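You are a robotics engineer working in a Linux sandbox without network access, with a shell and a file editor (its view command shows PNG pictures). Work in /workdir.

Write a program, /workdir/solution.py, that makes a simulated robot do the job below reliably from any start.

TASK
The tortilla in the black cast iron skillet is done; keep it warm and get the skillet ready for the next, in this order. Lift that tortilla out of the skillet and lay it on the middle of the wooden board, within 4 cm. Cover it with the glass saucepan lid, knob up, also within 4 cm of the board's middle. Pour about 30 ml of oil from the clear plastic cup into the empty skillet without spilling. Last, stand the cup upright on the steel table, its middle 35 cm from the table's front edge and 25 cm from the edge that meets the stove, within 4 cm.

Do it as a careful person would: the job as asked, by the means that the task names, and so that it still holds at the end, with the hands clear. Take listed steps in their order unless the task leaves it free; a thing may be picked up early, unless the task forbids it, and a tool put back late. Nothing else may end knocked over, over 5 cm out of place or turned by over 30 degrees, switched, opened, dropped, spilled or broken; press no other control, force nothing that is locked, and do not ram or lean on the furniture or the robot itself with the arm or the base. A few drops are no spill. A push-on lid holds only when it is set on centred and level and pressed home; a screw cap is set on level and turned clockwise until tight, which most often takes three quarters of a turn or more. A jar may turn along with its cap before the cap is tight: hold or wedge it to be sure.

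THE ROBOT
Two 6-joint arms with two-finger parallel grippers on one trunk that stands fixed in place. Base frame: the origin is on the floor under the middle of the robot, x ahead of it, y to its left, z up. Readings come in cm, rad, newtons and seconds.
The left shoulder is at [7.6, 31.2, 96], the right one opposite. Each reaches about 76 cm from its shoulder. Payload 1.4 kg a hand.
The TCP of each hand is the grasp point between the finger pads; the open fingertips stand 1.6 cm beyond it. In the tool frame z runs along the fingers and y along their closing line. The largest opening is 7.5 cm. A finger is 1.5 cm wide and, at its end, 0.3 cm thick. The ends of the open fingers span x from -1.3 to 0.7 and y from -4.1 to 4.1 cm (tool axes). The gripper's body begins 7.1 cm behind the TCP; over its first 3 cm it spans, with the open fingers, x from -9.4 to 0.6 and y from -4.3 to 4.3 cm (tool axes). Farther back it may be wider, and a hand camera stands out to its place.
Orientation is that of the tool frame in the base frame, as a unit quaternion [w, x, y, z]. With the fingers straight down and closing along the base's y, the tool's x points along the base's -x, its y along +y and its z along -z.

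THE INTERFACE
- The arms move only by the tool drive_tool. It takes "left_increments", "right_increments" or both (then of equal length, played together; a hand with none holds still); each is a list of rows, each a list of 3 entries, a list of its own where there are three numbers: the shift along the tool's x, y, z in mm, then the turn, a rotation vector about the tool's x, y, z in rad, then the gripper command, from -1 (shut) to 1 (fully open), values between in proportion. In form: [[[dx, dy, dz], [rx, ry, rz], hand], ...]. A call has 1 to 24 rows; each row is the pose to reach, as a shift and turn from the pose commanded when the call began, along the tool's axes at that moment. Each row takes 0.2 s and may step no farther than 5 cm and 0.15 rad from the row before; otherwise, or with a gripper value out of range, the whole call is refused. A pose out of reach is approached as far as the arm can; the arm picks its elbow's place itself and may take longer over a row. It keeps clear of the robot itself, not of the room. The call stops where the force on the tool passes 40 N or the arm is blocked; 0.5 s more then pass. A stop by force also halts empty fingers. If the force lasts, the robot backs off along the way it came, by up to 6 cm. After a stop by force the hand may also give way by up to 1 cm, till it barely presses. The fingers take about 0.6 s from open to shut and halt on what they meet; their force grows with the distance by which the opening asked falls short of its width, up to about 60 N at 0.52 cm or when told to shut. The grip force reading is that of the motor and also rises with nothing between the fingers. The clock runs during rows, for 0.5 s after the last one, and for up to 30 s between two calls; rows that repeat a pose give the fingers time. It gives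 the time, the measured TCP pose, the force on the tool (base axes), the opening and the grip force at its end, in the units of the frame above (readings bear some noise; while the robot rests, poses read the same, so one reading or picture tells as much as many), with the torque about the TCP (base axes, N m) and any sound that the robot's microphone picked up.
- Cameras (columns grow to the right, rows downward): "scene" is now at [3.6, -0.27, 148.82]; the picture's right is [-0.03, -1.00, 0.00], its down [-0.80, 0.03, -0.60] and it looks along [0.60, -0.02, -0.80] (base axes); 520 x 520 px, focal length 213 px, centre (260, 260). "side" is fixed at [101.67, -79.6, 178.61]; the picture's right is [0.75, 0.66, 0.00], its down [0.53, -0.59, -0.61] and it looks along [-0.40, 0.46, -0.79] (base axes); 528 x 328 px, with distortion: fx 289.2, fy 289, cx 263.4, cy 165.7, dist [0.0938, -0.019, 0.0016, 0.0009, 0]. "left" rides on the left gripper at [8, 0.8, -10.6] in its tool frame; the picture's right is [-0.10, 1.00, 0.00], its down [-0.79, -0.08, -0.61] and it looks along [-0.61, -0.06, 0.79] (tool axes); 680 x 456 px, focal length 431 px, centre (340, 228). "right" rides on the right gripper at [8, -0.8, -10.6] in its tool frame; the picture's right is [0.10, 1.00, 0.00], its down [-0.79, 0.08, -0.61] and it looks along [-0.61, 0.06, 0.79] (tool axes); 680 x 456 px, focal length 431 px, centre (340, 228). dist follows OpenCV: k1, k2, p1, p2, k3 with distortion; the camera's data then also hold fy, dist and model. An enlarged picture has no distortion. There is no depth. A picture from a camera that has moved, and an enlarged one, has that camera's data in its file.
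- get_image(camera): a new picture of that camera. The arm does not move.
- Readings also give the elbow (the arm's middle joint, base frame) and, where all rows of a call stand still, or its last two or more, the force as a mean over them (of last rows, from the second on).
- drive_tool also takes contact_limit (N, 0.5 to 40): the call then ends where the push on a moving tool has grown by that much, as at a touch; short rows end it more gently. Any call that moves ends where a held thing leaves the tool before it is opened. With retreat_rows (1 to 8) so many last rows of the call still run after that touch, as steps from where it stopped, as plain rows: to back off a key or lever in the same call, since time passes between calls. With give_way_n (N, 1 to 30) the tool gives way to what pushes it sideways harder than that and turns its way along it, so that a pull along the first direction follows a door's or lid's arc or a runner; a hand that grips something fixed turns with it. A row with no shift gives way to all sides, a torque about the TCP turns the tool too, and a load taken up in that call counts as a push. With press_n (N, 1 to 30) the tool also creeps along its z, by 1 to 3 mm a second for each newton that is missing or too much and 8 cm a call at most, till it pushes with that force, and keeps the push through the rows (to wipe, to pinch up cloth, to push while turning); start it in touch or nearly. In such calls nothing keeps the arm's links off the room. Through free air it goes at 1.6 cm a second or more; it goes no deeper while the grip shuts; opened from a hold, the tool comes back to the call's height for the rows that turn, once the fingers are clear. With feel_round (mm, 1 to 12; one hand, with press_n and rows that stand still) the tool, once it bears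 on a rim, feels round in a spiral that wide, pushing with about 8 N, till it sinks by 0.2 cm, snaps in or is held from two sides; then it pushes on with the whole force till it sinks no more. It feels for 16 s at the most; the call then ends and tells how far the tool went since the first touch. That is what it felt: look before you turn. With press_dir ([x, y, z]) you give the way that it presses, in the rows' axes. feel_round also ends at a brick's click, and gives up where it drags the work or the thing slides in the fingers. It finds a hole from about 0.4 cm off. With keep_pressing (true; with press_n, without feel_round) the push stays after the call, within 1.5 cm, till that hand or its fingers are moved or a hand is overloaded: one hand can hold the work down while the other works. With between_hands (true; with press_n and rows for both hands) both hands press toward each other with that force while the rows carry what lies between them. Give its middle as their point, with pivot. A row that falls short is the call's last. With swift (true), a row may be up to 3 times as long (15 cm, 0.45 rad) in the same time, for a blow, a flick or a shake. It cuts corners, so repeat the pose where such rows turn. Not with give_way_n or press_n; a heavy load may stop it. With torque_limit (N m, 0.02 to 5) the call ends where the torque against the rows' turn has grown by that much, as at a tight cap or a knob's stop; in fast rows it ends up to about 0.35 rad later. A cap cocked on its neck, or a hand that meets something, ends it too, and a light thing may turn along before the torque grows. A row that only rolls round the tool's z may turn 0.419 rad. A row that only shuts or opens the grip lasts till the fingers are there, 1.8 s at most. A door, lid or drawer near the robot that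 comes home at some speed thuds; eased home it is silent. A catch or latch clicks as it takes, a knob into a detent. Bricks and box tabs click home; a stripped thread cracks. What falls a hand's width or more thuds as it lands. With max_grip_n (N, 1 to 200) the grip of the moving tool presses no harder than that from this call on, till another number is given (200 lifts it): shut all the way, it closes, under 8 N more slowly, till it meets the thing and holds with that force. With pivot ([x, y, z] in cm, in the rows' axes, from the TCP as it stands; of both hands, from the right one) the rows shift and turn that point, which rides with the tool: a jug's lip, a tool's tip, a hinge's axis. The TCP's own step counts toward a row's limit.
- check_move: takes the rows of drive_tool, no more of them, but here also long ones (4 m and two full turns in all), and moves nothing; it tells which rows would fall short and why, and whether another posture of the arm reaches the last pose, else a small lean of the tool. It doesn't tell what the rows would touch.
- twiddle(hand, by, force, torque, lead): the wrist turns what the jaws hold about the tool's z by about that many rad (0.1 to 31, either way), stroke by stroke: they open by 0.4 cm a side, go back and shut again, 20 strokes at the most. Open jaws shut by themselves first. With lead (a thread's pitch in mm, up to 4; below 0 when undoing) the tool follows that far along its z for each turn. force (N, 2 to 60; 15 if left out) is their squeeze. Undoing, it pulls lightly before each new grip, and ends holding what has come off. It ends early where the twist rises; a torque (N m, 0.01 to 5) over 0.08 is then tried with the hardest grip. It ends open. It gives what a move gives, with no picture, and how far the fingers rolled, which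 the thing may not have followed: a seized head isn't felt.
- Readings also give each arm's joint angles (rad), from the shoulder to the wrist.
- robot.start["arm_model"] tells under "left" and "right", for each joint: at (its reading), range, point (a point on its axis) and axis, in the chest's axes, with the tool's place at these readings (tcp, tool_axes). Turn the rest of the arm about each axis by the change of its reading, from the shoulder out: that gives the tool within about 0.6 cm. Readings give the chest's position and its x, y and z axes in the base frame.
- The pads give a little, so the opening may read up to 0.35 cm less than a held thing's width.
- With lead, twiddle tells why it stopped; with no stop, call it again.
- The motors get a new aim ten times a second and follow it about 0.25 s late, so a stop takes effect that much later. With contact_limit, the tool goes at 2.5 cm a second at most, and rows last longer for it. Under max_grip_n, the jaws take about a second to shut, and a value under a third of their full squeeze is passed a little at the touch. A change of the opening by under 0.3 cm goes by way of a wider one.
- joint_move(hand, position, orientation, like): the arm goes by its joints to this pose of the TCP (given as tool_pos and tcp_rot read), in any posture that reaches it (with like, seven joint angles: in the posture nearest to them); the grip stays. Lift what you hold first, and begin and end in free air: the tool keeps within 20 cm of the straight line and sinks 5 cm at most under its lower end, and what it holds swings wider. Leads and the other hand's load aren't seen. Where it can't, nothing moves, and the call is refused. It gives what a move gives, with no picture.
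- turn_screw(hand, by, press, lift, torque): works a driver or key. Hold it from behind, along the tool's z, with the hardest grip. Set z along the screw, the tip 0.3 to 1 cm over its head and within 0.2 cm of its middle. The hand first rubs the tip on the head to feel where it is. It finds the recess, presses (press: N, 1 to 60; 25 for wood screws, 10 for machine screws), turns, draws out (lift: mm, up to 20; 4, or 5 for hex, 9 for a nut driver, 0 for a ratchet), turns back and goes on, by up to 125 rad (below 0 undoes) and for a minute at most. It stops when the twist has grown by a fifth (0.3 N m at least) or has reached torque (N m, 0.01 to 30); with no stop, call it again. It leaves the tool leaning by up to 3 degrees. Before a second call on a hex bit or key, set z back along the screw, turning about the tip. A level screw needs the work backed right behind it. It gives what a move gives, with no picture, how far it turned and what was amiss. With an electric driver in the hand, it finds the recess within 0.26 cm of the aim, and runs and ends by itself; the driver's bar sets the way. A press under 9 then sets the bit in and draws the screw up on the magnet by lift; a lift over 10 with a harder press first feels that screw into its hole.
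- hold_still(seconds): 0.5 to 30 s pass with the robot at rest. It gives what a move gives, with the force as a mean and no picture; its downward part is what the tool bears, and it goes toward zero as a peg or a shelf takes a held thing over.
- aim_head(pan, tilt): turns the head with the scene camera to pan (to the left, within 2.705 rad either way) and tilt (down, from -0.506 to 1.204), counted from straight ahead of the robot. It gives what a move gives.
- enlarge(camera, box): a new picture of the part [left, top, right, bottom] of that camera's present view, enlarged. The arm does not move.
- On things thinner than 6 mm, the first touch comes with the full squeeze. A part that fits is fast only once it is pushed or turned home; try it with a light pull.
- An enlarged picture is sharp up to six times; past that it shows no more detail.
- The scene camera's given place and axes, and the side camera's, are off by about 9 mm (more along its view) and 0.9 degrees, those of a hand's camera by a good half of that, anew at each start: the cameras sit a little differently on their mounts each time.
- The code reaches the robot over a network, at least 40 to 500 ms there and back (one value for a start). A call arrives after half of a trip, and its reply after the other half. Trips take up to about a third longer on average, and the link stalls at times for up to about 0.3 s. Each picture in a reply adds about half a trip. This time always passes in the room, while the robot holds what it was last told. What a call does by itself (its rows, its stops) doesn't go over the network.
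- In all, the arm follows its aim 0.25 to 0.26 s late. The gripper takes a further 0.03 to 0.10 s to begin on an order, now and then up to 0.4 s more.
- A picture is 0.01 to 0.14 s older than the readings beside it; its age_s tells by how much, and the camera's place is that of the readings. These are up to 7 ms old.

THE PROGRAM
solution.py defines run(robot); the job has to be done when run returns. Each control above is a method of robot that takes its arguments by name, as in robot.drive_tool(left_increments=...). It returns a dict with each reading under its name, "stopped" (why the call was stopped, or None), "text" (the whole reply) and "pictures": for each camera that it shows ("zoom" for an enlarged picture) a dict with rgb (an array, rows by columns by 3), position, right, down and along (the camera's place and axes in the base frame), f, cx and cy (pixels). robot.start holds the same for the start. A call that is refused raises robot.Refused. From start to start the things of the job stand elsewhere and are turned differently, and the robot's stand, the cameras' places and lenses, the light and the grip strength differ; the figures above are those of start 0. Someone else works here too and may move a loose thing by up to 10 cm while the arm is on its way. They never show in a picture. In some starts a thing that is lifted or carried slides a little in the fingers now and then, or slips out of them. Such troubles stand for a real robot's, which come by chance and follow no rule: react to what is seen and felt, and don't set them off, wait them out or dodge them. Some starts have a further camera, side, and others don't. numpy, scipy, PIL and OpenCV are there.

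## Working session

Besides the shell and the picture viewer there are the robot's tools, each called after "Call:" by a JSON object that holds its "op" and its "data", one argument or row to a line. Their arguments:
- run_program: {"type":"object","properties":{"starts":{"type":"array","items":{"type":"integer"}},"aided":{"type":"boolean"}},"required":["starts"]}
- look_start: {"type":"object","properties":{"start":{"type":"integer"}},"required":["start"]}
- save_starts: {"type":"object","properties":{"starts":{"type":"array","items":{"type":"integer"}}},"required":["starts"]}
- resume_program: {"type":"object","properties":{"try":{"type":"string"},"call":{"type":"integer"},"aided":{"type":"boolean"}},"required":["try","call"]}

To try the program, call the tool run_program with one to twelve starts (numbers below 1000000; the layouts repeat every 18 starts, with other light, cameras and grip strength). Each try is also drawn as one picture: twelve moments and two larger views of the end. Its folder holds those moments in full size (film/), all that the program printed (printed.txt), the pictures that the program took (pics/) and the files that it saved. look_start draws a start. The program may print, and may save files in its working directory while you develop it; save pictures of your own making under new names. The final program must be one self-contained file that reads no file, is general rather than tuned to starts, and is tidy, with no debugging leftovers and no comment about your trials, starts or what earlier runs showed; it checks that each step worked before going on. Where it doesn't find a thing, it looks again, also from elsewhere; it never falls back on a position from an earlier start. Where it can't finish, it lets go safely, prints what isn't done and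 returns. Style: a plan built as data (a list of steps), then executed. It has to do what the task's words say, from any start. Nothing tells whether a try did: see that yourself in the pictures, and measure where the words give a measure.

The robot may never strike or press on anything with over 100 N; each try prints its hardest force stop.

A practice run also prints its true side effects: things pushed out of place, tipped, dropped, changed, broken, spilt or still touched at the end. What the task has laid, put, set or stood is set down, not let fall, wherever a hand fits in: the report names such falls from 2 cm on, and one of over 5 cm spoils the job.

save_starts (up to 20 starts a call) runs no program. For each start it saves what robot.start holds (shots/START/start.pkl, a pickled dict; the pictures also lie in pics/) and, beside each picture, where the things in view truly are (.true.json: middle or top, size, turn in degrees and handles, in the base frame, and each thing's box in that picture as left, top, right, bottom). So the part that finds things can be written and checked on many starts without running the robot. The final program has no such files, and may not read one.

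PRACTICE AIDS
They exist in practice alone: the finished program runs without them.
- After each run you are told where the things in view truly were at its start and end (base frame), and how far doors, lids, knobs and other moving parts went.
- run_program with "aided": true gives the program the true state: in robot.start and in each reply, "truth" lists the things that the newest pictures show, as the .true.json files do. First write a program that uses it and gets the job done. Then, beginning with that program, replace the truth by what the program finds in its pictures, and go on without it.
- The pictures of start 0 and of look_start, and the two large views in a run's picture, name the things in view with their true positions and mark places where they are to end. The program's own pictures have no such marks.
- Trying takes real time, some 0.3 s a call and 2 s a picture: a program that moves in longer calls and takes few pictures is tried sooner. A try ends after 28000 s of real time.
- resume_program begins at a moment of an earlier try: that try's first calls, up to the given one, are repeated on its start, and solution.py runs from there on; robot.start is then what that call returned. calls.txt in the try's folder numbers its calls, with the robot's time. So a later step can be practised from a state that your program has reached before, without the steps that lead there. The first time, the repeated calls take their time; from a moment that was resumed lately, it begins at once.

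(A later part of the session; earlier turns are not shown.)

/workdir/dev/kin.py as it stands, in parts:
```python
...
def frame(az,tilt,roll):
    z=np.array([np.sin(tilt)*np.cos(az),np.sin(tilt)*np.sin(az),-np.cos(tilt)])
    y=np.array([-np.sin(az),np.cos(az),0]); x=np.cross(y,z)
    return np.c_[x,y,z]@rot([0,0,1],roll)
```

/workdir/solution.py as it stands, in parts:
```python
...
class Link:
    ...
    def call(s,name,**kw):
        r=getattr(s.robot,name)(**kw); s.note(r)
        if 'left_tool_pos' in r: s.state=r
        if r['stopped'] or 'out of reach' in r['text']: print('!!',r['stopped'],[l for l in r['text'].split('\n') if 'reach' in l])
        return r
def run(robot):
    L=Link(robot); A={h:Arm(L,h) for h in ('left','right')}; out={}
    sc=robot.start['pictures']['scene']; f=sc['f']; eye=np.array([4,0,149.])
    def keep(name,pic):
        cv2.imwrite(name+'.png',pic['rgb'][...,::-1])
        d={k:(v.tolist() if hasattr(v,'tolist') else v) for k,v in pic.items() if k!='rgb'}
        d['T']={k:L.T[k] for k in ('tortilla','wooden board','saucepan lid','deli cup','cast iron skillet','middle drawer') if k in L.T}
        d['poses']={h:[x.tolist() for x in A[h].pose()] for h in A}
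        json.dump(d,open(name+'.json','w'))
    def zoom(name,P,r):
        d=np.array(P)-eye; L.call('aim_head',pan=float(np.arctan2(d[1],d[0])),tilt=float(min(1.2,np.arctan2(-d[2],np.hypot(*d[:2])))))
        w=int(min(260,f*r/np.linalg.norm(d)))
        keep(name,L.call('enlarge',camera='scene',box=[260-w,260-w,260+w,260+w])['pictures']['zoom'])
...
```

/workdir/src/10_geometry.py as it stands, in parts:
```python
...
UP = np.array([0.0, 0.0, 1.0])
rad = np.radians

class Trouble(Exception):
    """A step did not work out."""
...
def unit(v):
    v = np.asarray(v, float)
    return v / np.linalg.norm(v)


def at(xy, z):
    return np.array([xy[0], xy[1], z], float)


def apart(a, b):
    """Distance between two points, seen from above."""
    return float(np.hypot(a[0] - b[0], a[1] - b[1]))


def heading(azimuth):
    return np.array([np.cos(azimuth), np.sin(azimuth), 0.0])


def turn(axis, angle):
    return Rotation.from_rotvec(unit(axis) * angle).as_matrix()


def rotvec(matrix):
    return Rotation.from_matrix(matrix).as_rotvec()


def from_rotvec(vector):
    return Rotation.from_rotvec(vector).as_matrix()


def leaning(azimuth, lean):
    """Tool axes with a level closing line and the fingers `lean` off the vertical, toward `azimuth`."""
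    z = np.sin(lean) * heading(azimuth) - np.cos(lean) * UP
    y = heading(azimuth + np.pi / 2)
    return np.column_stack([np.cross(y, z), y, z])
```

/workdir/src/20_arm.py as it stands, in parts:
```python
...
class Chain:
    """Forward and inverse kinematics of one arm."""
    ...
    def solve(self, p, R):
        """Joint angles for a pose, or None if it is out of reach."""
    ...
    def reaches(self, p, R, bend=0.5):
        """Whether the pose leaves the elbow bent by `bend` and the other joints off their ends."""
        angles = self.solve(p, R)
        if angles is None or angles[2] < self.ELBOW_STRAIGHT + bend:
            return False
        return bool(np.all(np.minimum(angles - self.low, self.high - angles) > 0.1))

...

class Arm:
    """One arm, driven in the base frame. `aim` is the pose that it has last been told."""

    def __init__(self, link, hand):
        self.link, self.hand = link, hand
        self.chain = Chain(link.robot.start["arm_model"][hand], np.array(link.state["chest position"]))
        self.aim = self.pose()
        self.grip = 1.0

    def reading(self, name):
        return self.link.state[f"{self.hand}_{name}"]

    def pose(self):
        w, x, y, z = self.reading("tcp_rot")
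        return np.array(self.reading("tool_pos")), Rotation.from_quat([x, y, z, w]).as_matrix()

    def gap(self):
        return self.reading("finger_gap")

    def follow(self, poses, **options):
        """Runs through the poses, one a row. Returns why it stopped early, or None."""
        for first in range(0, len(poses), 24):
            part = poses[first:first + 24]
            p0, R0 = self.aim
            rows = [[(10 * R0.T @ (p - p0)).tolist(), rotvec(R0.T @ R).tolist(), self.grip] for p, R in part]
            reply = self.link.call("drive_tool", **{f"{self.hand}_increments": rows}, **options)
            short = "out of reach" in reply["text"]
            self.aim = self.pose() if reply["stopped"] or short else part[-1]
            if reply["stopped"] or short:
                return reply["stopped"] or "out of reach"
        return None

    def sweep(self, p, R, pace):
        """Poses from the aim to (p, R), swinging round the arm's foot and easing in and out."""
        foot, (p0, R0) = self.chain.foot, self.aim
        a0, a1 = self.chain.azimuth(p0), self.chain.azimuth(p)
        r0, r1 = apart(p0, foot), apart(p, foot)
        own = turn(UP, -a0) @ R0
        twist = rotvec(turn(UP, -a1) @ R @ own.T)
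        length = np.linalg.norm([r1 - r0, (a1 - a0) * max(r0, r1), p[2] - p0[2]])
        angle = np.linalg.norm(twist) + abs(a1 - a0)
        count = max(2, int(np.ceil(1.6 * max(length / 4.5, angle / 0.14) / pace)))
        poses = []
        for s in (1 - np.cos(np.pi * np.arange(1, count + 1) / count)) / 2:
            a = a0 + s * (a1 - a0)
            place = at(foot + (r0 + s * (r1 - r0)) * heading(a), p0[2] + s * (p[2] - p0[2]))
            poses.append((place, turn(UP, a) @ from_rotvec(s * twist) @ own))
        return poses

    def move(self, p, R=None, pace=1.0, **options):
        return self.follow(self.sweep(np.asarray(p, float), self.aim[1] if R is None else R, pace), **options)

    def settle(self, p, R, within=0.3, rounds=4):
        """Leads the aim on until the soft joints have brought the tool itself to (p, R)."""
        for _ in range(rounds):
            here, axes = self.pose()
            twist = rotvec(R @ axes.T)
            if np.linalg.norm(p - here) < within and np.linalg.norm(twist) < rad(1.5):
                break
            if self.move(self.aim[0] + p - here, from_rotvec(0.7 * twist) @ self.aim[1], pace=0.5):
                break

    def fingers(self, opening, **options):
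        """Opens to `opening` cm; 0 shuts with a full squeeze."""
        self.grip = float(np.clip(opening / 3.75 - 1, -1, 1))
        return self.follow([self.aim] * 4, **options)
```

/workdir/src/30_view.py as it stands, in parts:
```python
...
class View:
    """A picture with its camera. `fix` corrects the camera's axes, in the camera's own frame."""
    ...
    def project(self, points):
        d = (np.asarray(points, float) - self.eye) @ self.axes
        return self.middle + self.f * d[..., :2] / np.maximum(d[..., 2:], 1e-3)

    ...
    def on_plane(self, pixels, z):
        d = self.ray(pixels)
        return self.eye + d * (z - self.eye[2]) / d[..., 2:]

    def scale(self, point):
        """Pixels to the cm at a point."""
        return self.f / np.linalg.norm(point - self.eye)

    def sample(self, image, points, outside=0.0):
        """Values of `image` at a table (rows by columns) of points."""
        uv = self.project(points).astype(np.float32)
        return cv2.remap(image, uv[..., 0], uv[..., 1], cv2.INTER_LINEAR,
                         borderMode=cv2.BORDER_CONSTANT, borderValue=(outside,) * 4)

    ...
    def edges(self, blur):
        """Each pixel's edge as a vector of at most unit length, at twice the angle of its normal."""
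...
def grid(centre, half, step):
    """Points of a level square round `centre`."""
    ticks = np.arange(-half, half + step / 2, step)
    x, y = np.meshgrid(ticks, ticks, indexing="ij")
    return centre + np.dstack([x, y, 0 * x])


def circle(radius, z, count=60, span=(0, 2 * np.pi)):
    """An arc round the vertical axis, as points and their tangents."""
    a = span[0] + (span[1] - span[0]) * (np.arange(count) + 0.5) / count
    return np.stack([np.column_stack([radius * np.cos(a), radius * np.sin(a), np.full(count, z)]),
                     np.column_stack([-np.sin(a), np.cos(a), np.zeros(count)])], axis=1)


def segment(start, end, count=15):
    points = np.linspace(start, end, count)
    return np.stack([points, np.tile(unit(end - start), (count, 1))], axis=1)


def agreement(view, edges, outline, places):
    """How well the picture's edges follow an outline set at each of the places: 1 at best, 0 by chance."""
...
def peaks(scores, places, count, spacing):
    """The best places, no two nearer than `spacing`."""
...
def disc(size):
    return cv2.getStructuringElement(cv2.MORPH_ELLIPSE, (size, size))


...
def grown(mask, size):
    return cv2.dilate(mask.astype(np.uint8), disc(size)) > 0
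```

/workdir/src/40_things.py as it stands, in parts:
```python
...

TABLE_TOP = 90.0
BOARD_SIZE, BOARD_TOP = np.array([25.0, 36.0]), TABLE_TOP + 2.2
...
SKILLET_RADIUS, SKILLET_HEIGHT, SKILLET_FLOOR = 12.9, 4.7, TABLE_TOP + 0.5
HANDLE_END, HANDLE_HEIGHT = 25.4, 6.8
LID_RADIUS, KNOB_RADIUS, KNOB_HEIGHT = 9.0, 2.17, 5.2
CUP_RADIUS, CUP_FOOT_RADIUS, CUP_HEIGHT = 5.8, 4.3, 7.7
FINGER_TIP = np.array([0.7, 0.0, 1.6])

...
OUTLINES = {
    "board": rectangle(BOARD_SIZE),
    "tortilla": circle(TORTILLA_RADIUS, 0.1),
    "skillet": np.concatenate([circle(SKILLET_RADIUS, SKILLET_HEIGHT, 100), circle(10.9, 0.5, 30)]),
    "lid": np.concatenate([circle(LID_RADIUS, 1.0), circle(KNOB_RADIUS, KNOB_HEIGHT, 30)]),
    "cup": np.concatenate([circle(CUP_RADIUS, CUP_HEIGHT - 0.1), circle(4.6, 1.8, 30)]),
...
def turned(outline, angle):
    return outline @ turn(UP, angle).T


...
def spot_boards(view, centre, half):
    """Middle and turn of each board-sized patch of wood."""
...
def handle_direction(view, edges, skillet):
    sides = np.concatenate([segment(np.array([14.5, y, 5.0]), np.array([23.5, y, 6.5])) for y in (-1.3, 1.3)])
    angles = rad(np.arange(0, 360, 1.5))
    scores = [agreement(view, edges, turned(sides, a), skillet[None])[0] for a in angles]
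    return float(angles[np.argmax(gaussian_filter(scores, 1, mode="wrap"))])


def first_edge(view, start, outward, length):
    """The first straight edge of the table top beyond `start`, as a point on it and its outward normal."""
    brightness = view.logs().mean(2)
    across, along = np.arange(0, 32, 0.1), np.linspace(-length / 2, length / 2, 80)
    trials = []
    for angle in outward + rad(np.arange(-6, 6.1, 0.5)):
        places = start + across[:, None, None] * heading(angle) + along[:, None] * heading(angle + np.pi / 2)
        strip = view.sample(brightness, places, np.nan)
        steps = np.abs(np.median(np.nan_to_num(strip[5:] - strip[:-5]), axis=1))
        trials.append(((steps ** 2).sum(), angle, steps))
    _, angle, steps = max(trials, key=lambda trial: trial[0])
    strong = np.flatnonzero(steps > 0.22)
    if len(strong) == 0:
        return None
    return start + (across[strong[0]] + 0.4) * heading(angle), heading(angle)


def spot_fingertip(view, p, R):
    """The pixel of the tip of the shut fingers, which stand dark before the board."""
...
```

```bash
cd /workdir && python3 - <<'EOF'
import re
s=open('src/20_arm.py').read()
s=s[:s.index('class Arm:')]+'''class Arm:
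    """One arm, driven in the base frame. `aim` is the pose that it has last been told."""

    TRAVEL_HEIGHT = 104.0

    def __init__(self, link, hand):
        self.link, self.hand = link, hand
        self.side = 1 if hand == "left" else -1
        self.chain = Chain(link.robot.start["arm_model"][hand], np.array(link.state["chest position"]))
        self.aim, self.aim_known = self.pose(), True
        self.grip = 1.0
        self.parked = False

    def reading(self, name):
        return self.link.state[f"{self.hand}_{name}"]

    def pose(self):
        w, x, y, z = self.reading("tcp_rot")
        return np.array(self.reading("tool_pos")), Rotation.from_quat([x, y, z, w]).as_matrix()

    def gap(self):
        return self.reading("finger_gap")

    def follow(self, poses, **options):
        """Runs through the poses, one a row. Returns why it stopped early, or None."""
        self.parked = False
        for first in range(0, len(poses), 24):
            part = poses[first:first + 24]
            p0, R0 = self.aim
            rows = [[(10 * R0.T @ (p - p0)).tolist(), rotvec(R0.T @ R).tolist(), self.grip] for p, R in part]
            reply = self.link.call("drive_tool", **{f"{self.hand}_increments": rows}, **options)
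            stopped = reply["stopped"] or ("out of reach" if "out of reach" in reply["text"] else None)
            self.aim = part[-1]
            if stopped or "press_n" in options:
                here = self.pose()[0]
                self.aim = here, min(part, key=lambda pose: np.linalg.norm(pose[0] - here))[1]
                self.aim_known = False
            if stopped:
                return stopped
        return None

    def retake_aim(self):
        """After a stop or a press the aim is only roughly known; in free air this gives it anew."""
        if self.aim_known:
            return
        p, R = self.pose()
        x, y, z, w = Rotation.from_matrix(R).as_quat()
        try:
            self.link.call("joint_move", hand=self.hand, position=p.tolist(), orientation=[w, x, y, z],
                           like=self.reading("joint angles"))
        except self.link.robot.Refused:
            return
        self.aim, self.aim_known = (p, R), True

    def sweep(self, p, R, pace):
        """Poses from the aim to (p, R), swinging round the arm's foot and easing in and out."""
        foot, (p0, R0) = self.chain.foot, self.aim
        a0, a1 = self.chain.azimuth(p0), self.chain.azimuth(p)
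        r0, r1 = apart(p0, foot), apart(p, foot)
        own = turn(UP, -a0) @ R0
        twist = rotvec(turn(UP, -a1) @ R @ own.T)
        length = np.linalg.norm([r1 - r0, (a1 - a0) * max(r0, r1), p[2] - p0[2]])
        angle = np.linalg.norm(twist) + abs(a1 - a0)
        count = max(2, int(np.ceil(1.6 * max(length / 4.5, angle / 0.14) / pace)))
        poses = []
        for s in (1 - np.cos(np.pi * np.arange(1, count + 1) / count)) / 2:
            a = a0 + s * (a1 - a0)
            place = at(foot + (r0 + s * (r1 - r0)) * heading(a), p0[2] + s * (p[2] - p0[2]))
            poses.append((place, turn(UP, a) @ from_rotvec(s * twist) @ own))
        return poses

    def move(self, p, R=None, pace=0.8):
        stopped = self.follow(self.sweep(p, self.aim[1] if R is None else R, pace))
        if stopped and stopped != "out of reach":
            raise Trouble(f"the {self.hand} arm was stopped: {stopped}")

    def settle(self, p, R, within=0.3, lead=2.5):
        """Leads the aim on, by `lead` cm at most, till the soft joints have brought the tool itself to (p, R)."""
        for _ in range(4):
            here, axes = self.pose()
            miss, twist = p - here, rotvec(R @ axes.T)
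            lead -= np.linalg.norm(miss)
            if lead < 0 or (np.linalg.norm(miss) < within and np.linalg.norm(twist) < rad(1.5)):
                break
            self.move(self.aim[0] + miss, from_rotvec(0.7 * twist) @ self.aim[1], pace=0.4)
        return float(np.linalg.norm(p - self.pose()[0]))

    def raised(self, p, R, z):
        """The pose at height z over p, drawn in toward the robot as far as the reach demands."""
        inward = -heading(self.chain.azimuth(p))
        for shift in range(0, 16):
            if self.chain.reaches(at(p, z) + shift * inward, R, bend=0.15):
                return at(p, z) + shift * inward, R
        return at(p, z), R

    def descend(self, p, R, height, pace=0.3):
        """Comes straight down on (p, R) from `height` cm over it. Returns how far off it ends."""
        self.move(p + height * UP, R, pace=2 * pace)
        self.settle(p + height * UP, R, within=0.4, lead=5.0)
        self.move(self.aim[0] + p - self.pose()[0], pace=pace)
        return self.settle(p, R, lead=1.6)

    def rise(self, z, pace=0.6):
        """Goes straight up at first, then on to height z."""
        p, R = self.aim
        if self.pose()[0][2] < z - 0.5:
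            self.move(at(p, min(z, max(p[2], self.pose()[0][2]) + 4)), pace=pace / 2)
            self.move(*self.raised(p, R, z), pace=pace)
        self.retake_aim()

    def fingers(self, opening, **options):
        """Opens to `opening` cm; 0 shuts with a full squeeze."""
        self.grip = float(np.clip(opening / 3.75 - 1, -1, 1))
        self.follow([self.aim] * 5, **options)

    def park(self, swing=0.9):
        """Takes the empty hand aside, out of the head's view."""
        if self.parked != swing:
            self.rise(self.TRAVEL_HEIGHT - 3, pace=0.8)
            azimuth = self.side * swing
            place = at(self.chain.foot + 27 * heading(azimuth), self.TRAVEL_HEIGHT + 1)
            self.move(place, leaning(azimuth, rad(20)))
            self.parked = swing


'''
open('src/20_arm.py','w').write(s)

s=open('src/40_things.py').read()
s=s.replace('FINGER_TIP = np.array([0.7, 0.0, 1.6])','FINGER_TIP, HAND_CAMERA = np.array([0.4, 0.0, 1.45]), np.array([8.0, 0.0, -10.6])')
s=s.replace('''    sides = np.concatenate([segment(np.array([14.5, y, 5.0]), np.array([23.5, y, 6.5])) for y in (-1.3, 1.3)])
''','''    side = np.array([(15.0, 0.87, 4.75), (22.7, 1.45, 5.7), (HANDLE_END, 0.6, 6.4)])
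    side = np.concatenate([segment(side[0], side[1], 12), segment(side[1], side[2], 4)])
    sides = np.concatenate([side, side * [1, -1, 1]])
''')
s=s.replace("(across[strong[0]] + 0.4)","(across[strong[0]] + EDGE_ROUNDING)").replace("TABLE_TOP = 90.0","TABLE_TOP, EDGE_ROUNDING = 90.0, 1.3")
s+='''def oil_depth(view, edges, cup):
    """How deep the oil stands in an upright cup."""
    depths = np.arange(0.4, 4.5, 0.04)
    scores = [agreement(view, edges, circle(cup_radius(depth), depth, 60), cup[None])[0] for depth in depths]
    return float(depths[np.argmax(gaussian_filter(scores, 1.5))])


def cup_radius(height):
    return CUP_FOOT_RADIUS + 0.16 * height


def yellowness(view, places):
    """How yellow and how bright the picture is at these places."""
    logs = view.logs(1.5)
    return np.moveaxis(view.sample(np.dstack([logs[..., :2].mean(2) - logs[..., 2], logs.mean(2)]), places), 2, 0)


def puddle_radius(view, dry, skillet, hidden):
    """Radius of the oil in the skillet. `dry` is the yellowness of its empty floor; `hidden` outlines the cup."""
    places = grid(at(skillet, SKILLET_FLOOR), FLOOR_RADIUS, FLOOR_STEP)
    yellow, bright = yellowness(view, places) - dry
    cover = np.zeros(view.rgb.shape[:2], np.float32)
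    cv2.fillConvexPoly(cover, cv2.convexHull(view.project(hidden).astype(np.int32)), 1.0)
    distance = np.linalg.norm(places[..., :2] - skillet[:2], axis=2)
    seen = (distance < FLOOR_RADIUS) & ~grown(view.sample(cover, places) > 0.5, 11)
    seen &= ~grown(bright < np.median(bright[seen]) - 0.35, 5)
    yellow -= np.median(yellow[seen & (distance > FLOOR_RADIUS - 1.5)])
    votes = np.clip(yellow / 0.033 - 1, -1, 1) * seen - 0.05
    best, radius = 2.0 / FLOOR_STEP ** 2, 0.0
    for steps in range(int(1.5 / FLOOR_STEP), int(FLOOR_RADIUS / FLOOR_STEP)):
        sums = cv2.filter2D(votes, -1, disc(2 * steps + 1).astype(np.float32), borderType=cv2.BORDER_CONSTANT)
        if sums[distance < 4].max() > best:
            best, radius = sums[distance < 4].max(), (steps + 0.3) * FLOOR_STEP
    return radius


'''
s=s.replace("HANDLE_END, HANDLE_HEIGHT = 25.4, 6.8","HANDLE_END, HANDLE_HEIGHT = 25.4, 6.8\nFLOOR_RADIUS, FLOOR_STEP = 9.6, 0.12")
open('src/40_things.py','w').write(s)
EOF
cat > src/50_kitchen.py <<'EOF'
# ---------------------------------------------------------------- looking round

class Link:
    """The robot, with its newest readings."""

    def __init__(self, robot):
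        self.robot, self.state = robot, robot.start

    def call(self, name, **arguments):
        reply = getattr(self.robot, name)(**arguments)
        if "left_tool_pos" in reply:
            self.state = reply
        return reply


class Head:
    """The head camera. It turns to what it looks at, so that one correction of its axes holds everywhere."""

    def __init__(self, link):
        picture = link.robot.start["pictures"]["scene"]
        self.link, self.fix, self.aim = link, np.eye(3), None
        self.eye, self.f = np.array(picture["position"], float), picture["f"]
        self.middle = int(picture["cx"]), int(picture["cy"])

    def look(self, point, radius):
        """An enlarged view of `radius` cm round the point."""
        d = point - self.eye
        aim = float(np.arctan2(d[1], d[0])), float(min(1.2, np.arctan2(-d[2], np.hypot(d[0], d[1]))))
        if aim != self.aim:
            self.link.call("aim_head", pan=aim[0], tilt=aim[1])
            self.aim = aim
        (x, y), half = self.middle, int(min(*self.middle, self.f * radius / np.linalg.norm(d)))
        reply = self.link.call("enlarge", camera="scene", box=[x - half, y - half, x + half, y + half])
        return View(reply["pictures"]["zoom"], self.fix)

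    def line_up(self, view, pixel, point):
        """Corrects the axes so that this pixel of the view shows the point."""
        seen, true = unit(view.ray(pixel)) @ view.axes, unit(point - view.eye) @ view.axes
        self.fix = self.fix @ from_rotvec(np.cross(seen, true))


class Kitchen:
    """Finds the things of the job, and keeps where they were last seen."""

    SIZES = {"board": 22, "skillet": 19, "tortilla": 9, "lid": 11, "cup": 8}
    SURE = {"board": 0.55, "skillet": 0.52, "tortilla": 0.7, "lid": 0.56, "cup": 0.54}
    OUTLOOKS = [((58, -14), 66), ((58, -50), 42), ((58, 22), 42), ((78, -14), 42)]

    def __init__(self, head, clear_view):
        self.head, self.clear_view = head, clear_view
        self.places = {}
        self.board_turn = self.handle_turn = 0.0
        self.view = self.edges = None

    def outline(self, name):
        return turned(OUTLINES[name], self.board_turn if name == "board" else 0.0)

    def resting(self, name, points):
        """The points, set to the height at which the thing would rest there."""
        points = np.array(points, float)
        z = np.full(points.shape[:-1], BOARD_TOP if name == "board" else TABLE_TOP)
        if name in ("tortilla", "lid") and "board" in self.places:
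            local = (points - self.places["board"]) @ turn(UP, self.board_turn)
            z = np.where(np.all(np.abs(local[..., :2]) < BOARD_SIZE / 2, axis=-1), BOARD_TOP, z)
        if name == "tortilla" and "skillet" in self.places:
            inside = np.linalg.norm((points - self.places["skillet"])[..., :2], axis=-1) < SKILLET_RADIUS
            z = np.where(inside, SKILLET_FLOOR, z)
        points[..., 2] = z
        return points

    def look(self, point, radius, blur=1.5):
        self.view = self.head.look(point, radius)
        self.edges = self.view.edges(blur)

    def inspect(self, name, guess, half=3.0):
        """Looks closely within `half` cm of the guess, and notes the thing if it is there."""
        self.look(guess + (0 if name == "board" else 2.5) * UP, self.SIZES[name] + half)
        place, score = match(self.view, self.edges, self.outline(name), guess, half)
        if name == "board":
            trials = [(*match(self.view, self.edges, turned(OUTLINES[name], angle), place, 2.0), angle)
                      for angle in self.board_turn + rad(np.arange(-4, 4.1))]
            place, score, self.board_turn = max(trials, key=lambda trial: trial[1])
        if score < self.SURE[name]:
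            return False
        self.places[name] = self.resting(name, self.view.on_plane(self.view.project(place),
                                                                  self.resting(name, place)[2]))
        return True

    def candidates(self, name, centre, radius):
        """The likeliest places of the thing in a wide view."""
        self.look(at(centre, TABLE_TOP), radius, blur=0.8 if radius > 50 else 1.2)
        if name == "board":
            for place, self.board_turn in spot_boards(self.view, centre, radius):
                yield place
            return
        places = self.resting(name, grid(at(centre, TABLE_TOP), radius, 0.5).reshape(-1, 3))
        places = places[(places[:, 0] > 25) & (places[:, 0] < 95)]
        if name in ("lid", "cup") and "skillet" in self.places:
            places = places[np.linalg.norm(places - self.places["skillet"], axis=1) > SKILLET_RADIUS + 3]
        yield from peaks(agreement(self.view, self.edges, OUTLINES[name], places), places, 2, 6.0)

    def search(self, name):
        """Looks where the thing was last seen, then round there, then all over the table and the stove."""
        last = self.places.get(name)
        if last is not None and self.inspect(name, last):
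            return True
        for centre, radius in ([] if last is None else [(last, self.SIZES[name] + 16)]) + self.OUTLOOKS:
            if any(self.inspect(name, guess) for guess in self.candidates(name, centre, radius)):
                return True
        return False

    def find(self, name):
        if not self.search(name):
            self.clear_view()
            if not self.search(name):
                raise Trouble(f"the {name} is not to be seen")
        return self.places[name]

    def still_there(self, name):
        """Whether what the hand leaves visible of the thing lies where it was last seen."""
        place = self.places[name]
        self.look(place + (0 if name == "board" else 2.5) * UP, self.SIZES[name] + 3)
        return agreement(self.view, self.edges, self.outline(name), grid(place, 0.6, 0.15)).max() > 0.25

    def find_handle(self):
        self.look(self.places["skillet"] + 4 * UP, HANDLE_END + 2)
        self.handle_turn = handle_direction(self.view, self.edges, self.places["skillet"])

    def find_cup_spot(self):
        """The spot for the cup, measured from the table's front edge and its edge at the stove."""
        board = self.places["board"]
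        for radius, back in ((60, 0), (48, 5), (66, 10)):
            view = self.head.look(at(board + [12, 8, 0], TABLE_TOP), radius)
            front = first_edge(view, at(board + [6 + back, 40, 0], TABLE_TOP), np.pi, 36)
            stove = first_edge(view, at(board + [32, 4 + back, 0], TABLE_TOP), -np.pi / 2, 34)
            if front and stove and abs(front[1] @ stove[1]) < 0.06:
                sides = [front[0] @ front[1] - CUP_FROM_FRONT, stove[0] @ stove[1] - CUP_FROM_STOVE]
                return at(np.linalg.solve([front[1][:2], stove[1][:2]], sides), TABLE_TOP)
        raise Trouble("the table's edges are not to be seen")

    def obstacles(self, without=None):
        """Points on the tops of the things that a low hand might meet."""
        x, y = np.meshgrid(*(np.linspace(-side / 2, side / 2, 20) for side in BOARD_SIZE))
        handle = [segment(np.array([SKILLET_RADIUS, side, SKILLET_HEIGHT]),
                          np.array([HANDLE_END, side, HANDLE_HEIGHT]))[:, 0] for side in (-1.4, 1.4)]
        shapes = {
            "board": turned(np.column_stack([x.ravel(), y.ravel(), 0 * x.ravel()]), self.board_turn),
            "skillet": np.vstack([circle(SKILLET_RADIUS, SKILLET_HEIGHT)[:, 0],
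                                  turned(np.vstack(handle), self.handle_turn)]),
            "lid": np.vstack([circle(r, z)[:, 0] for r, z in ((LID_RADIUS, 1.5), (6, 2.8), (KNOB_RADIUS, 5.8))]),
            "cup": circle(CUP_RADIUS, CUP_HEIGHT)[:, 0],
        }
        return np.vstack([shape + self.places[name] for name, shape in shapes.items()
                          if name != without and name in self.places])


EOF
cat > src/55_grips.py <<'EOF'
# ---------------------------------------------------------------- choosing poses

PINCH_OFFSET = 2.8
CUP_GRIP_RADIUS, CUP_GRIP_HEIGHT, CUP_GRIP_AHEAD, CUP_WALL_SLOPE = 5.45, 6.7, 0.7, rad(10)


def pinch_pose(tortilla, azimuth, lean):
    """Open fingertips on the near half of a tortilla."""
    return tortilla - PINCH_OFFSET * heading(azimuth) + 1.8 * UP, leaning(azimuth, lean)


def knob_pose(lid, azimuth, lean):
    """The knob of the lid between the pads."""
    R = leaning(azimuth, lean)
    return lid + KNOB_HEIGHT * UP + R @ [0.3, 0.0, -0.1], R


def wall_pose(cup, azimuth, lean):
    """The left wall of the cup between the pads."""
    ahead, left = heading(azimuth), heading(azimuth + np.pi / 2)
    p = cup + CUP_GRIP_RADIUS * left + CUP_GRIP_AHEAD * ahead + CUP_GRIP_HEIGHT * UP
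    return p, turn(ahead, -CUP_WALL_SLOPE) @ leaning(azimuth, lean)


def pour_pose(lip, azimuth, lean, tilt):
    """The held cup tilted over its right lip, with that lip at the given point."""
    p, R = wall_pose(CUP_RADIUS * heading(azimuth + np.pi / 2) - CUP_HEIGHT * UP, azimuth, lean)
    tilting = turn(heading(azimuth), tilt)
    return lip + tilting @ p, tilting @ R


def held_cup(p, R, lean):
    """Points on the rim and the foot of a cup that the tool holds at (p, R)."""
    grip, axes = wall_pose(np.zeros(3), 0.0, lean)
    points = np.vstack([circle(CUP_RADIUS, CUP_HEIGHT)[:, 0], circle(CUP_FOOT_RADIUS, 0.0)[:, 0]])
    return p + (points - grip) @ axes @ R.T


def camera_room(obstacles, p, R):
    """How far the hand's camera, its lowest part, stays from the table and the things on it."""
    camera = p + R @ HAND_CAMERA
    gaps = camera - obstacles
    gaps[:, 2] = np.maximum(gaps[:, 2], 0)
    return min(camera[2] - TABLE_TOP, np.linalg.norm(gaps, axis=1).min())


def best_heading(arm, pose_at, place, lean, obstacles, turns, headroom=4.0):
    """Cost and azimuth of the least awkward way to take `pose_at(place, azimuth, lean)` within reach."""
    options = []
    for offset in turns:
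        azimuth = arm.chain.azimuth(place) + rad(offset)
        p, R = pose_at(place, azimuth, lean)
        options.append((abs(offset) / 60 + max(0.0, 4.5 - camera_room(obstacles, p, R)) ** 2, azimuth, p, R))
    for cost, azimuth, p, R in sorted(options, key=lambda option: option[0]):
        if arm.chain.reaches(p, R, bend=0.25) and arm.chain.reaches(p + headroom * UP, R, bend=0.12):
            return cost, azimuth
    return np.inf, None


def best_grip(arm, pose_at, places, leans, obstacles, turns, headroom=4.0):
    """One lean that serves at all the places, and the azimuth for each of them."""
    best = np.inf, None, None
    for lean in leans:
        cost, azimuths = (lean - leans[0]) / 15, []
        for place in places:
            if cost < best[0]:
                more, azimuth = best_heading(arm, pose_at, place, rad(lean), obstacles, turns, headroom)
                cost, azimuths = cost + more, azimuths + [azimuth]
        if cost < best[0]:
            best = cost, rad(lean), azimuths
    if best[1] is None:
        raise Trouble(f"the {arm.hand} hand does not reach there")
    return best[1:]


EOF
cat > src/70_job.py <<'EOF'
# ---------------------------------------------------------------- the job

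class Cook:
    """The steps of the job and their checks."""

    def __init__(self, robot):
        link = Link(robot)
        self.link, self.head = link, Head(link)
        self.left, self.right = Arm(link, "left"), Arm(link, "right")
        self.kitchen = Kitchen(self.head, self.clear_view)
        self.held = {}
        self.cup_spot = self.cup_lean = self.dry_floor = None
        self.poured = 0.0

    # ------------------------------------------------------------ common moves

    def clear_view(self, swing=1.25):
        for arm in (self.right, self.left):
            if arm not in self.held:
                arm.park(swing)

    def clear_hands(self):
        self.clear_view(swing=0.9)

    def come_over(self, arm, name, plan, back_off):
        """Brings the hand over a thing, going by `plan`, and follows it if it has been moved meanwhile."""
        for attempt in range(4):
            place = self.kitchen.places[name]
            hover, result = plan(place)
            arm.move(*hover, pace=0.45 if arm in self.held else 0.8)
            if self.kitchen.still_there(name):
                return result
            back_off()
            if apart(self.kitchen.find(name), place) < 1.0:
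                arm.move(*hover, pace=0.45 if arm in self.held else 0.8)
                return result
        raise Trouble(f"the {name} does not stay put")

    def check_hold(self, arm, name, least, most):
        if not least < arm.gap() < most:
            self.held.pop(arm, None)
            raise Trouble(f"the {name} is not in the fingers")

    def set_down(self, arm, p, R, opening):
        """Lowers what the hand holds till it stands, with the tool at (p, R), and lets go."""
        arm.descend(p + 0.8 * UP, R, 2.0, pace=0.2)
        for _ in range(5):
            before = arm.pose()[0][2]
            arm.move(arm.aim[0] - 0.6 * UP, pace=0.1)
            if arm.pose()[0][2] < p[2] - 0.1 or (before < p[2] + 0.7 and before - arm.pose()[0][2] < 0.15):
                break
        arm.fingers(opening)
        self.held.pop(arm, None)
        arm.rise(arm.TRAVEL_HEIGHT)

    # ------------------------------------------------------------ getting ready

    def line_up_head(self):
        """Shows the head a fingertip before the board, which ties what it sees to where the hands go."""
        arm, board = self.right, self.kitchen.find("board")
        arm.fingers(0)
        for shift in ((-4, -4), (0, 0), (2, -6)):
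            p = at(board[:2] + shift, BOARD_TOP + 5)
            lean, (azimuth,) = best_grip(arm, lambda p, azimuth, lean: (p, leaning(azimuth, lean)), [p],
                                         range(6, 40, 3), self.kitchen.obstacles(), [0], headroom=6)
            arm.move(p + 6 * UP, leaning(azimuth, lean))
            arm.move(p)
            p, R = arm.pose()
            view = self.head.look(p, 8)
            pixel = spot_fingertip(view, p, R)
            arm.move(p + 6 * UP)
            if pixel is not None:
                self.head.line_up(view, pixel, p + R @ FINGER_TIP)
                arm.grip = 1.0
                arm.park()
                return
        raise Trouble("the fingertip is not to be seen")

    def survey(self):
        for name in ("board", "skillet", "tortilla", "lid", "cup"):
            self.kitchen.find(name)
        self.kitchen.find_handle()
        self.cup_spot = self.kitchen.find_cup_spot()

    # ------------------------------------------------------------ the tortilla

    def pinch_tortilla(self):
        arm, kitchen = self.right, self.kitchen

        def plan(place):
            lean, (azimuth,) = best_grip(arm, pinch_pose, [place], range(20, 53, 3), kitchen.obstacles(),
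                                         range(-30, 31, 10), headroom=3)
            p, R = pinch_pose(place, azimuth, lean)
            return arm.raised(p, R, arm.TRAVEL_HEIGHT - 1), (p, R)

        def back_off():
            arm.park()
            kitchen.find("skillet")

        p, R = self.come_over(arm, "tortilla", plan, back_off)
        arm.move(p + 3 * UP, R, pace=0.6)
        arm.settle(p + 3 * UP, R, within=0.4, lead=5.0)
        arm.move(arm.aim[0] - 2.0 * UP, pace=0.3)
        press = dict(press_n=8, press_dir=(arm.aim[1].T @ -UP).tolist())
        arm.follow([arm.aim] * 12, **press)
        arm.fingers(0, **press)
        arm.follow([arm.aim] * 3)
        self.held[arm] = "tortilla"
        arm.move(arm.aim[0] + 4 * UP, pace=0.3)
        self.check_hold(arm, "tortilla", 0.1, 2.5)
        arm.rise(arm.TRAVEL_HEIGHT + 1.5)
        self.check_hold(arm, "tortilla", 0.1, 2.5)

    def lay_tortilla(self):
        arm, kitchen = self.right, self.kitchen
        self.pinch_tortilla()
        lifted = arm.aim

        def plan(board):
            lean, (azimuth,) = best_grip(arm, pinch_pose, [board], range(20, 53, 3), kitchen.obstacles(), [0])
            p, R = pinch_pose(board, azimuth, lean)
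            return arm.raised(p, R, lifted[0][2]), (p + 0.3 * UP, R)

        p, R = self.come_over(arm, "board", plan, lambda: arm.move(*lifted, pace=0.45))
        self.check_hold(arm, "tortilla", 0.1, 2.5)
        arm.descend(p, R, 7.0, pace=0.25)
        arm.fingers(7.5)
        self.held.pop(arm)
        arm.park()

    def tortilla_is_laid(self):
        board = self.kitchen.find("board")
        self.kitchen.places["tortilla"] = board
        return apart(self.kitchen.find("tortilla"), board) < 2.5

    # ------------------------------------------------------------ the lid

    def cover_tortilla(self):
        arm, kitchen = self.left, self.kitchen
        offset = kitchen.places["tortilla"] - kitchen.places["board"]
        turns = range(-20, 21, 10)

        def fetch(lid):
            lean, (azimuth, _) = best_grip(arm, knob_pose, [lid, kitchen.places["board"] + offset],
                                           range(25, 66, 4), kitchen.obstacles("lid"), turns)
            p, R = knob_pose(lid, azimuth, lean)
            return arm.raised(p, R, p[2] + 7), (p, R, lean)

        kitchen.find("lid")
        p, R, lean = self.come_over(arm, "lid", fetch, arm.park)
        if arm.descend(p, R, 3.5) > 1.5:
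            raise Trouble("the fingers do not get round the knob")
        arm.fingers(0)
        self.check_hold(arm, "lid", 3.3, 4.8)
        self.held[arm] = "lid"
        slack = (arm.pose()[0][2] - p[2]) * UP
        lifted = at(p, BOARD_TOP + KNOB_HEIGHT + 3.5), R
        arm.move(*lifted, pace=0.25)
        self.check_hold(arm, "lid", 3.3, 4.8)

        def bring(board):
            _, (azimuth,) = best_grip(arm, knob_pose, [board + offset], [np.degrees(lean)],
                                      kitchen.obstacles("lid"), turns)
            p, R = knob_pose(board + offset + slack, azimuth, lean)
            return (at(p, lifted[0][2]), R), (p, R)

        p, R = self.come_over(arm, "board", bring, lambda: arm.move(*lifted, pace=0.45))
        self.check_hold(arm, "lid", 3.3, 4.8)
        self.set_down(arm, p, R, 7.5)
        kitchen.places["lid"] = kitchen.places["board"] + offset
        arm.park()

    def tortilla_is_covered(self):
        board, lid = self.kitchen.find("board"), self.kitchen.find("lid")
        return apart(lid, board) < 3.2

    # ------------------------------------------------------------ the oil

    def take_cup(self):
        arm, kitchen = self.right, self.kitchen

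        def fetch(cup):
            lean, (azimuth, _) = best_grip(arm, wall_pose, [cup, self.cup_spot], range(48, 71, 2),
                                           kitchen.obstacles("cup"), range(-20, 61, 10), headroom=3)
            p, R = wall_pose(cup, azimuth, lean)
            return arm.raised(p, R, p[2] + 9), (p, R, lean)

        kitchen.find("cup")
        arm.grip = 0.1
        p, R, self.cup_lean = self.come_over(arm, "cup", fetch, arm.park)
        if arm.descend(p, R, 3.5) > 1.5:
            raise Trouble("the fingers do not get round the cup's wall")
        arm.fingers(0)
        self.check_hold(arm, "cup", 0.1, 1.2)
        self.held[arm] = "cup"
        self.cup_slack = (arm.pose()[0][2] - p[2]) * UP
        arm.rise(TABLE_TOP + HANDLE_HEIGHT + CUP_GRIP_HEIGHT + 2.5, pace=0.3)
        self.check_hold(arm, "cup", 0.1, 1.2)

    def oil_in_skillet(self):
        skillet = self.kitchen.places["skillet"]
        view = self.head.look(skillet, 15)
        radius = puddle_radius(view, self.dry_floor, skillet, held_cup(*self.right.pose(), self.cup_lean))
        return np.pi * radius ** 2 * PUDDLE_DEPTH

    def pour_oil(self):
        arm, kitchen = self.right, self.kitchen
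        skillet = kitchen.find("skillet")
        self.dry_floor = yellowness(self.head.look(skillet, 15), grid(at(skillet, SKILLET_FLOOR), FLOOR_RADIUS, FLOOR_STEP))
        self.take_cup()
        lean, tilt = self.cup_lean, rad(40)

        def plan(skillet):
            for offset in (0, 10, -10, 20, -20):
                azimuth = arm.chain.azimuth(skillet) + rad(offset)
                lips = [at(skillet, z) for z in (106, 103, 100, 100)]
                poses = [pour_pose(lip, azimuth, lean, rad(t)) for lip, t in zip(lips, (0, 38, 40, 66))]
                if all(arm.chain.reaches(p, R, bend=0.1) for p, R in poses):
                    break
            return poses[0], (lips[2], azimuth, poses[0], poses[1])

        (upright, (lip, azimuth, _, half)) = plan(kitchen.places["skillet"])
        arm.move(*upright, pace=0.3)
        arm.move(*half, pace=0.4)
        print("skillet there", kitchen.still_there("skillet"))
        arm.move(*pour_pose(lip, azimuth, lean, tilt), pace=0.2)
        while tilt < rad(68):
            self.check_hold(arm, "cup", 0.1, 1.2)
            self.poured = self.oil_in_skillet()
            missing = OIL_WANTED - self.poured
            if missing < 2.5:
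                break
            tilt += rad(np.clip(missing / 14, 0.4, 2.0))
            arm.follow(arm.sweep(*pour_pose(lip, azimuth, lean, tilt), 0.1) + [pour_pose(lip, azimuth, lean, tilt)] * 8)
        arm.move(*pour_pose(lip, azimuth, lean, tilt - rad(12)), pace=0.5)
        self.poured = self.oil_in_skillet()
        arm.move(*upright, pace=0.3)

    def oil_is_poured(self):
        return abs(self.poured - OIL_WANTED) < 8

    def stand_cup(self):
        arm, kitchen = self.right, self.kitchen
        if arm not in self.held:
            self.take_cup()
        _, (azimuth,) = best_grip(arm, wall_pose, [self.cup_spot], [np.degrees(self.cup_lean)],
                                  kitchen.obstacles("cup"), range(-20, 61, 10), headroom=3)
        p, R = wall_pose(self.cup_spot + self.cup_slack, azimuth, self.cup_lean)
        arm.move(*arm.raised(p, R, arm.aim[0][2]), pace=0.3)
        self.check_hold(arm, "cup", 0.1, 1.2)
        self.set_down(arm, p, R, 4.1)
        kitchen.places["cup"] = self.cup_spot
        arm.park()

    def cup_is_in_place(self):
        return apart(self.kitchen.find("cup"), self.cup_spot) < 2.5

    def let_go(self):
        for arm in (self.right, self.left):
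            if arm not in self.held:
                arm.fingers(7.5)
                arm.park()


PLAN = [
    ("take the hands out of the view", Cook.clear_hands, None),
    ("line the head camera up with the hands", Cook.line_up_head, None),
    ("find the things and the table's edges", Cook.survey, None),
    ("lay the tortilla on the middle of the board", Cook.lay_tortilla, Cook.tortilla_is_laid),
    ("cover the tortilla with the lid", Cook.cover_tortilla, Cook.tortilla_is_covered),
    ("pour the oil into the skillet", Cook.pour_oil, Cook.oil_is_poured),
    ("stand the cup on its spot", Cook.stand_cup, Cook.cup_is_in_place),
]


def run(robot):
    cook = Cook(robot)
    for title, do, check in PLAN:
        try:
            do(cook)
            print(title, check is None or check(cook))
        except Trouble as trouble:
            print(title, "TROUBLE", trouble)
            return
EOF
sed -i 's/^rad = np.radians$/rad = np.radians\n\nOIL_WANTED = 30.0\nCUP_FROM_FRONT, CUP_FROM_STOVE = 35.0, 25.0/' src/10_geometry.py
sed -i 's/^FLOOR_RADIUS, FLOOR_STEP = 9.6, 0.12/FLOOR_RADIUS, FLOOR_STEP, PUDDLE_DEPTH = 9.6, 0.12, 0.27/' src/40_things.py
cat > dev/hook.py <<'EOF'


# ---- development hook
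import json, time
np.set_printoptions(precision=2, suppress=True, linewidth=200)
T = {}
TN = {"board": "wooden board", "skillet": "cast iron skillet", "tortilla": "tortilla", "lid": "saucepan lid", "cup": "deli cup"}
N = [0]
def tru(name):
    t = T.get(TN[name])
    if t is None: return None
    c = np.array(t["centre"], float)
    return c - 6.4 * heading(rad(t["yaw"])) if name == "skillet" else c
def brief(name):
    t = T.get(TN[name])
    return "" if t is None else f"{name} {t['centre']} tilt {t.get('tilt')} z {t.get('foot_top_z', t.get('top_z'))} open {t.get('lies_open', '')}"
_call = Link.call
def call(self, name, **kw):
    r = _call(self, name, **kw); N[0] += 1
    for t in r.get("truth") or []: T[t["name"]] = t
    if r["stopped"] or "out of reach" in r["text"]: print("   !!", N[0], name, r["stopped"], [l for l in r["text"].split("\n") if "reach" in l])
    return r
Link.call = call
def wrap(cls, name, after):
    f = getattr(cls, name)
    def g(self, *a, **k):
        r = f(self, *a, **k); after(self, r, *a, **k); return r
    setattr(cls, name, g)
LAST = {}
_match = match
def match(*a):
    r = _match(*a); LAST["score"] = r[1]; return r
def _inspect(self, r, name, *a, **k):
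    t = tru(name)
    print("   see", N[0], name, r, "%.2f" % LAST["score"], self.places.get(name), "" if t is None or not r else (self.places[name] - t)[:2])
    if name == "cup" and r: print("      depth", oil_depth(self.view, self.edges, self.places[name]))
wrap(Kitchen, "inspect", _inspect)
def _still(self, r, name):
    print("   still", N[0], name, r, "%.2f" % agreement(self.view, self.edges, self.outline(name), grid(self.places[name], 0.6, 0.15)).max(), brief(name))
wrap(Kitchen, "still_there", _still)
wrap(Kitchen, "find_cup_spot", lambda s, r: print("   spot", r, "handle", np.degrees(s.handle_turn)))
def _pose(a):
    p, R = a.pose(); return f"at {p} lead {a.aim[0] - p} dR {np.degrees(rotvec(a.aim[1] @ R.T))} F {a.reading('contact_force')} gap {a.gap()}"
wrap(Arm, "settle", lambda a, r, p, R, **k: print("   settle", N[0], a.hand, "miss", p - a.pose()[0], np.degrees(rotvec(R @ a.pose()[1].T)), _pose(a)))
def _fing(a, r, o, **k):
    print("   fingers", N[0], a.hand, o, _pose(a)); print("      ", brief("lid") if a.hand == "left" else brief("tortilla") + " | " + brief("cup"))
wrap(Arm, "fingers", _fing)
wrap(Cook, "check_hold", lambda c, r, a, name, *k: print("   hold", N[0], _pose(a), brief(name)))
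_best = best_grip
def best_grip(arm, f, places, leans, obs, *a, **k):
    t = time.process_time(); r = _best(arm, f, places, leans, obs, *a, **k)
    print("   grip", f.__name__, round(np.degrees(r[0])), [round(np.degrees(z - arm.chain.azimuth(p))) for z, p in zip(r[1], places)], [round(camera_room(obs, *f(p, z, r[0])), 1) for z, p in zip(r[1], places)], "%.1fs" % (time.process_time() - t)); return r
best_grip.__name__ = "best_grip"
def _oil(c, r):
    p, R = c.right.pose(); up = R @ wall_pose(np.zeros(3), 0.0, c.cup_lean)[1].T @ UP
    print("   oil", N[0], "t=%.1f" % c.link.state["time"], "%.1f ml" % r, "tilt %.1f" % np.degrees(np.arccos(up[2])), brief("cup"))
wrap(Cook, "oil_in_skillet", _oil)
_run = run
def run(robot):
    for t in robot.start.get("truth") or []: T[t["name"]] = t
    _run(robot)
EOF
cat > build.sh <<'EOF'
#!/bin/sh
cd /workdir
cat src/*.py > solution.py
[ "$1" = dev ] && cat dev/hook.py >> solution.py
python3 -m py_compile solution.py && wc -l solution.py
EOF
chmod +x build.sh; ./build.sh dev
```

```text
1058 solution.py
```

Call:
{"op": "run_program", "data": {
  "starts": [0],
  "aided": true
}}

```text
start 0: the program ran to its end; ended at 90 s after 71 calls; force stops 0; side effects: none; picture: runs/011_start0/film.png
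truly, at the start (base frame, cm): tortilla middle [56.0, -42.5, 90.6], its own corners [[59.5, -48.6, 90.6], [62.0, -39.1, 90.6], [52.5, -36.4, 90.6], [49.9, -46.0, 90.6]], 100% lying open; board top [44.0, -8.0, 92.2], turned -90.0 degrees; saucepan lid middle [44.1, 29.1, 92.9], turned 1.0 degrees; deli cup middle [68.1, -8.7, 93.8], turned 8.0 degrees; cast iron skillet middle [59.0, -48.3, 93.4], turned -59.0 degrees; steel table top [70.0, 48.1, 90.0], turned -90.0 degrees; hot plate knob middle [48.2, -44.0, 80.0], turned to 180.0 degrees (shut 0.0, open 180.0); wooden board middle [44.0, -8.0, 91.1], turned -90.0 degrees; middle drawer middle [46.9, 48.2, 75.4], slid to 0.0 (shut 0.0, open 38.0); cooler handle middle [60.7, 59.5, 100.0], turned to 112.0 degrees (shut 112.0, open 0.0); offset spatula middle [42.0, 74.9, 91.4], turned -90.0 degrees; right drawer middle [46.9, 0.9, 75.4], slid to 0.0 (shut 0.0, open 38.0)
truly, at the end (base frame, cm): tortilla middle [56.0, -42.5, 90.6], its own corners [[59.5, -48.6, 90.6], [62.0, -39.1, 90.6], [52.5, -36.4, 90.6], [49.9, -46.0, 90.6]], 100% lying open; board top [44.0, -8.0, 92.2], turned -90.0 degrees; saucepan lid middle [44.1, 29.1, 92.9], turned 1.0 degrees; deli cup middle [68.1, -8.7, 93.8], turned 8.0 degrees; cast iron skillet middle [59.0, -48.3, 93.4], turned -59.0 degrees; steel table top [70.0, 48.1, 90.0], turned -90.0 degrees; offset spatula middle [42.0, 74.9, 91.4], turned -90.0 degrees; hot plate knob middle [48.2, -44.0, 80.0], turned to 180.0 degrees (shut 0.0, open 180.0); middle drawer middle [46.9, 48.2, 75.4], slid to 0.0 (shut 0.0, open 38.0)
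truly, parts that move: hot plate knob turns from 0 (shut) to 180 (open) degrees: 180 at the start, 180 to 180 on the way, 180 at the end; middle drawer slides from 0 (shut) to 380 (open) mm: 0 at the start, 0 to 0 on the way, 0 at the end; cooler handle turns from 112 (shut) to 0 (open) degrees: 112 at the start, 112 to 112 on the way, 112 at the end; right drawer slides from 0 (shut) to 380 (open) mm: 0 at the start, 0 to 0 on the way, 0 at the end
take the hands out of the view True
   see 8 board True 0.48 [44.45 -8.89 92.2 ] [ 0.45 -0.89]
   fingers 9 right 0 at [ 22.75 -51.17 104.94] lead [0.03 0.03 0.06] dR [-0.48 -0.34 -0.1 ] F [1.2, -0.9, 2.0] gap 0.0
       tortilla [56.0, -42.5, 90.6] tilt None z 90.6 open 1.0 | cup [68.1, -8.7, 93.8] tilt 0 z [90.0, 97.7] open 
   grip <lambda> 15 [0] [np.float64(13.2)] 0.0s
line the head camera up with the hands True
   see 17 board True 0.48 [44.04 -8.48 92.2 ] [ 0.04 -0.48]
   see 21 skillet True 0.70 [ 55.83 -43.51  90.  ] [ 0.13 -0.7 ]
   see 25 tortilla False 0.68 None 
   see 27 tortilla False 0.49 None 
   see 31 tortilla False 0.69 None 
   see 33 tortilla False 0.37 None 
   see 37 tortilla False 0.49 None 
   see 39 tortilla False 0.27 None 
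   see 43 tortilla False 0.68 None 
   see 45 tortilla False 0.60 None 
   see 51 tortilla False 0.69 None 
   see 53 tortilla False 0.50 None 
   see 57 tortilla False 0.69 None 
   see 59 tortilla False 0.37 None 
   see 63 tortilla False 0.50 None 
   see 65 tortilla False 0.34 None 
   see 69 tortilla False 0.69 None 
   see 71 tortilla False 0.61 None 
find the things and the table's edges TROUBLE the tortilla is not to be seen
```

```bash
cd /workdir && python3 - <<'EOF'
s=open('src/50_kitchen.py').read()
s=s.replace('''    SURE =''','''    BLURS = {"board": 0.17, "skillet": 0.14, "tortilla": 0.25, "lid": 0.11, "cup": 0.08}
    SURE =''')
s=s.replace('''    def look(self, point, radius, blur=1.5):
        self.view = self.head.look(point, radius)
        self.edges = self.view.edges(blur)
''','''    def look(self, name, place, radius):
        point = place + (0 if name == "board" else 2.5) * UP
        self.view = self.head.look(point, radius)
        self.edges = self.view.edges(max(0.8, self.BLURS[name] * self.view.scale(point)))
''')
s=s.replace('self.look(guess + (0 if name == "board" else 2.5) * UP, self.SIZES[name] + half)','self.look(name, guess, self.SIZES[name] + half)')
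s=s.replace('self.look(at(centre, TABLE_TOP), radius, blur=0.8 if radius > 50 else 1.2)','self.look(name, at(centre, TABLE_TOP), radius)')
s=s.replace('self.look(place + (0 if name == "board" else 2.5) * UP, self.SIZES[name] + 3)','self.look(name, place, self.SIZES[name] + 3)')
s=s.replace('self.look(self.places["skillet"] + 4 * UP, HANDLE_END + 2)','self.look("skillet", self.places["skillet"], HANDLE_END + 2)')
open('src/50_kitchen.py','w').write(s)
s=open('dev/hook.py').read()
s=s.replace('LAST["score"] = r[1]','LAST["score"] = max(LAST.get("score", 0), r[1])').replace('LAST["score"], self','LAST.pop("score"), self')
s=s.replace("[round(camera_room(obs, *f(p, z, r[0])), 1)","[round(float(camera_room(obs, *f(p, z, r[0]))), 1)")
open('dev/hook.py','w').write(s)
EOF
./build.sh dev
```

```text
1060 solution.py
```

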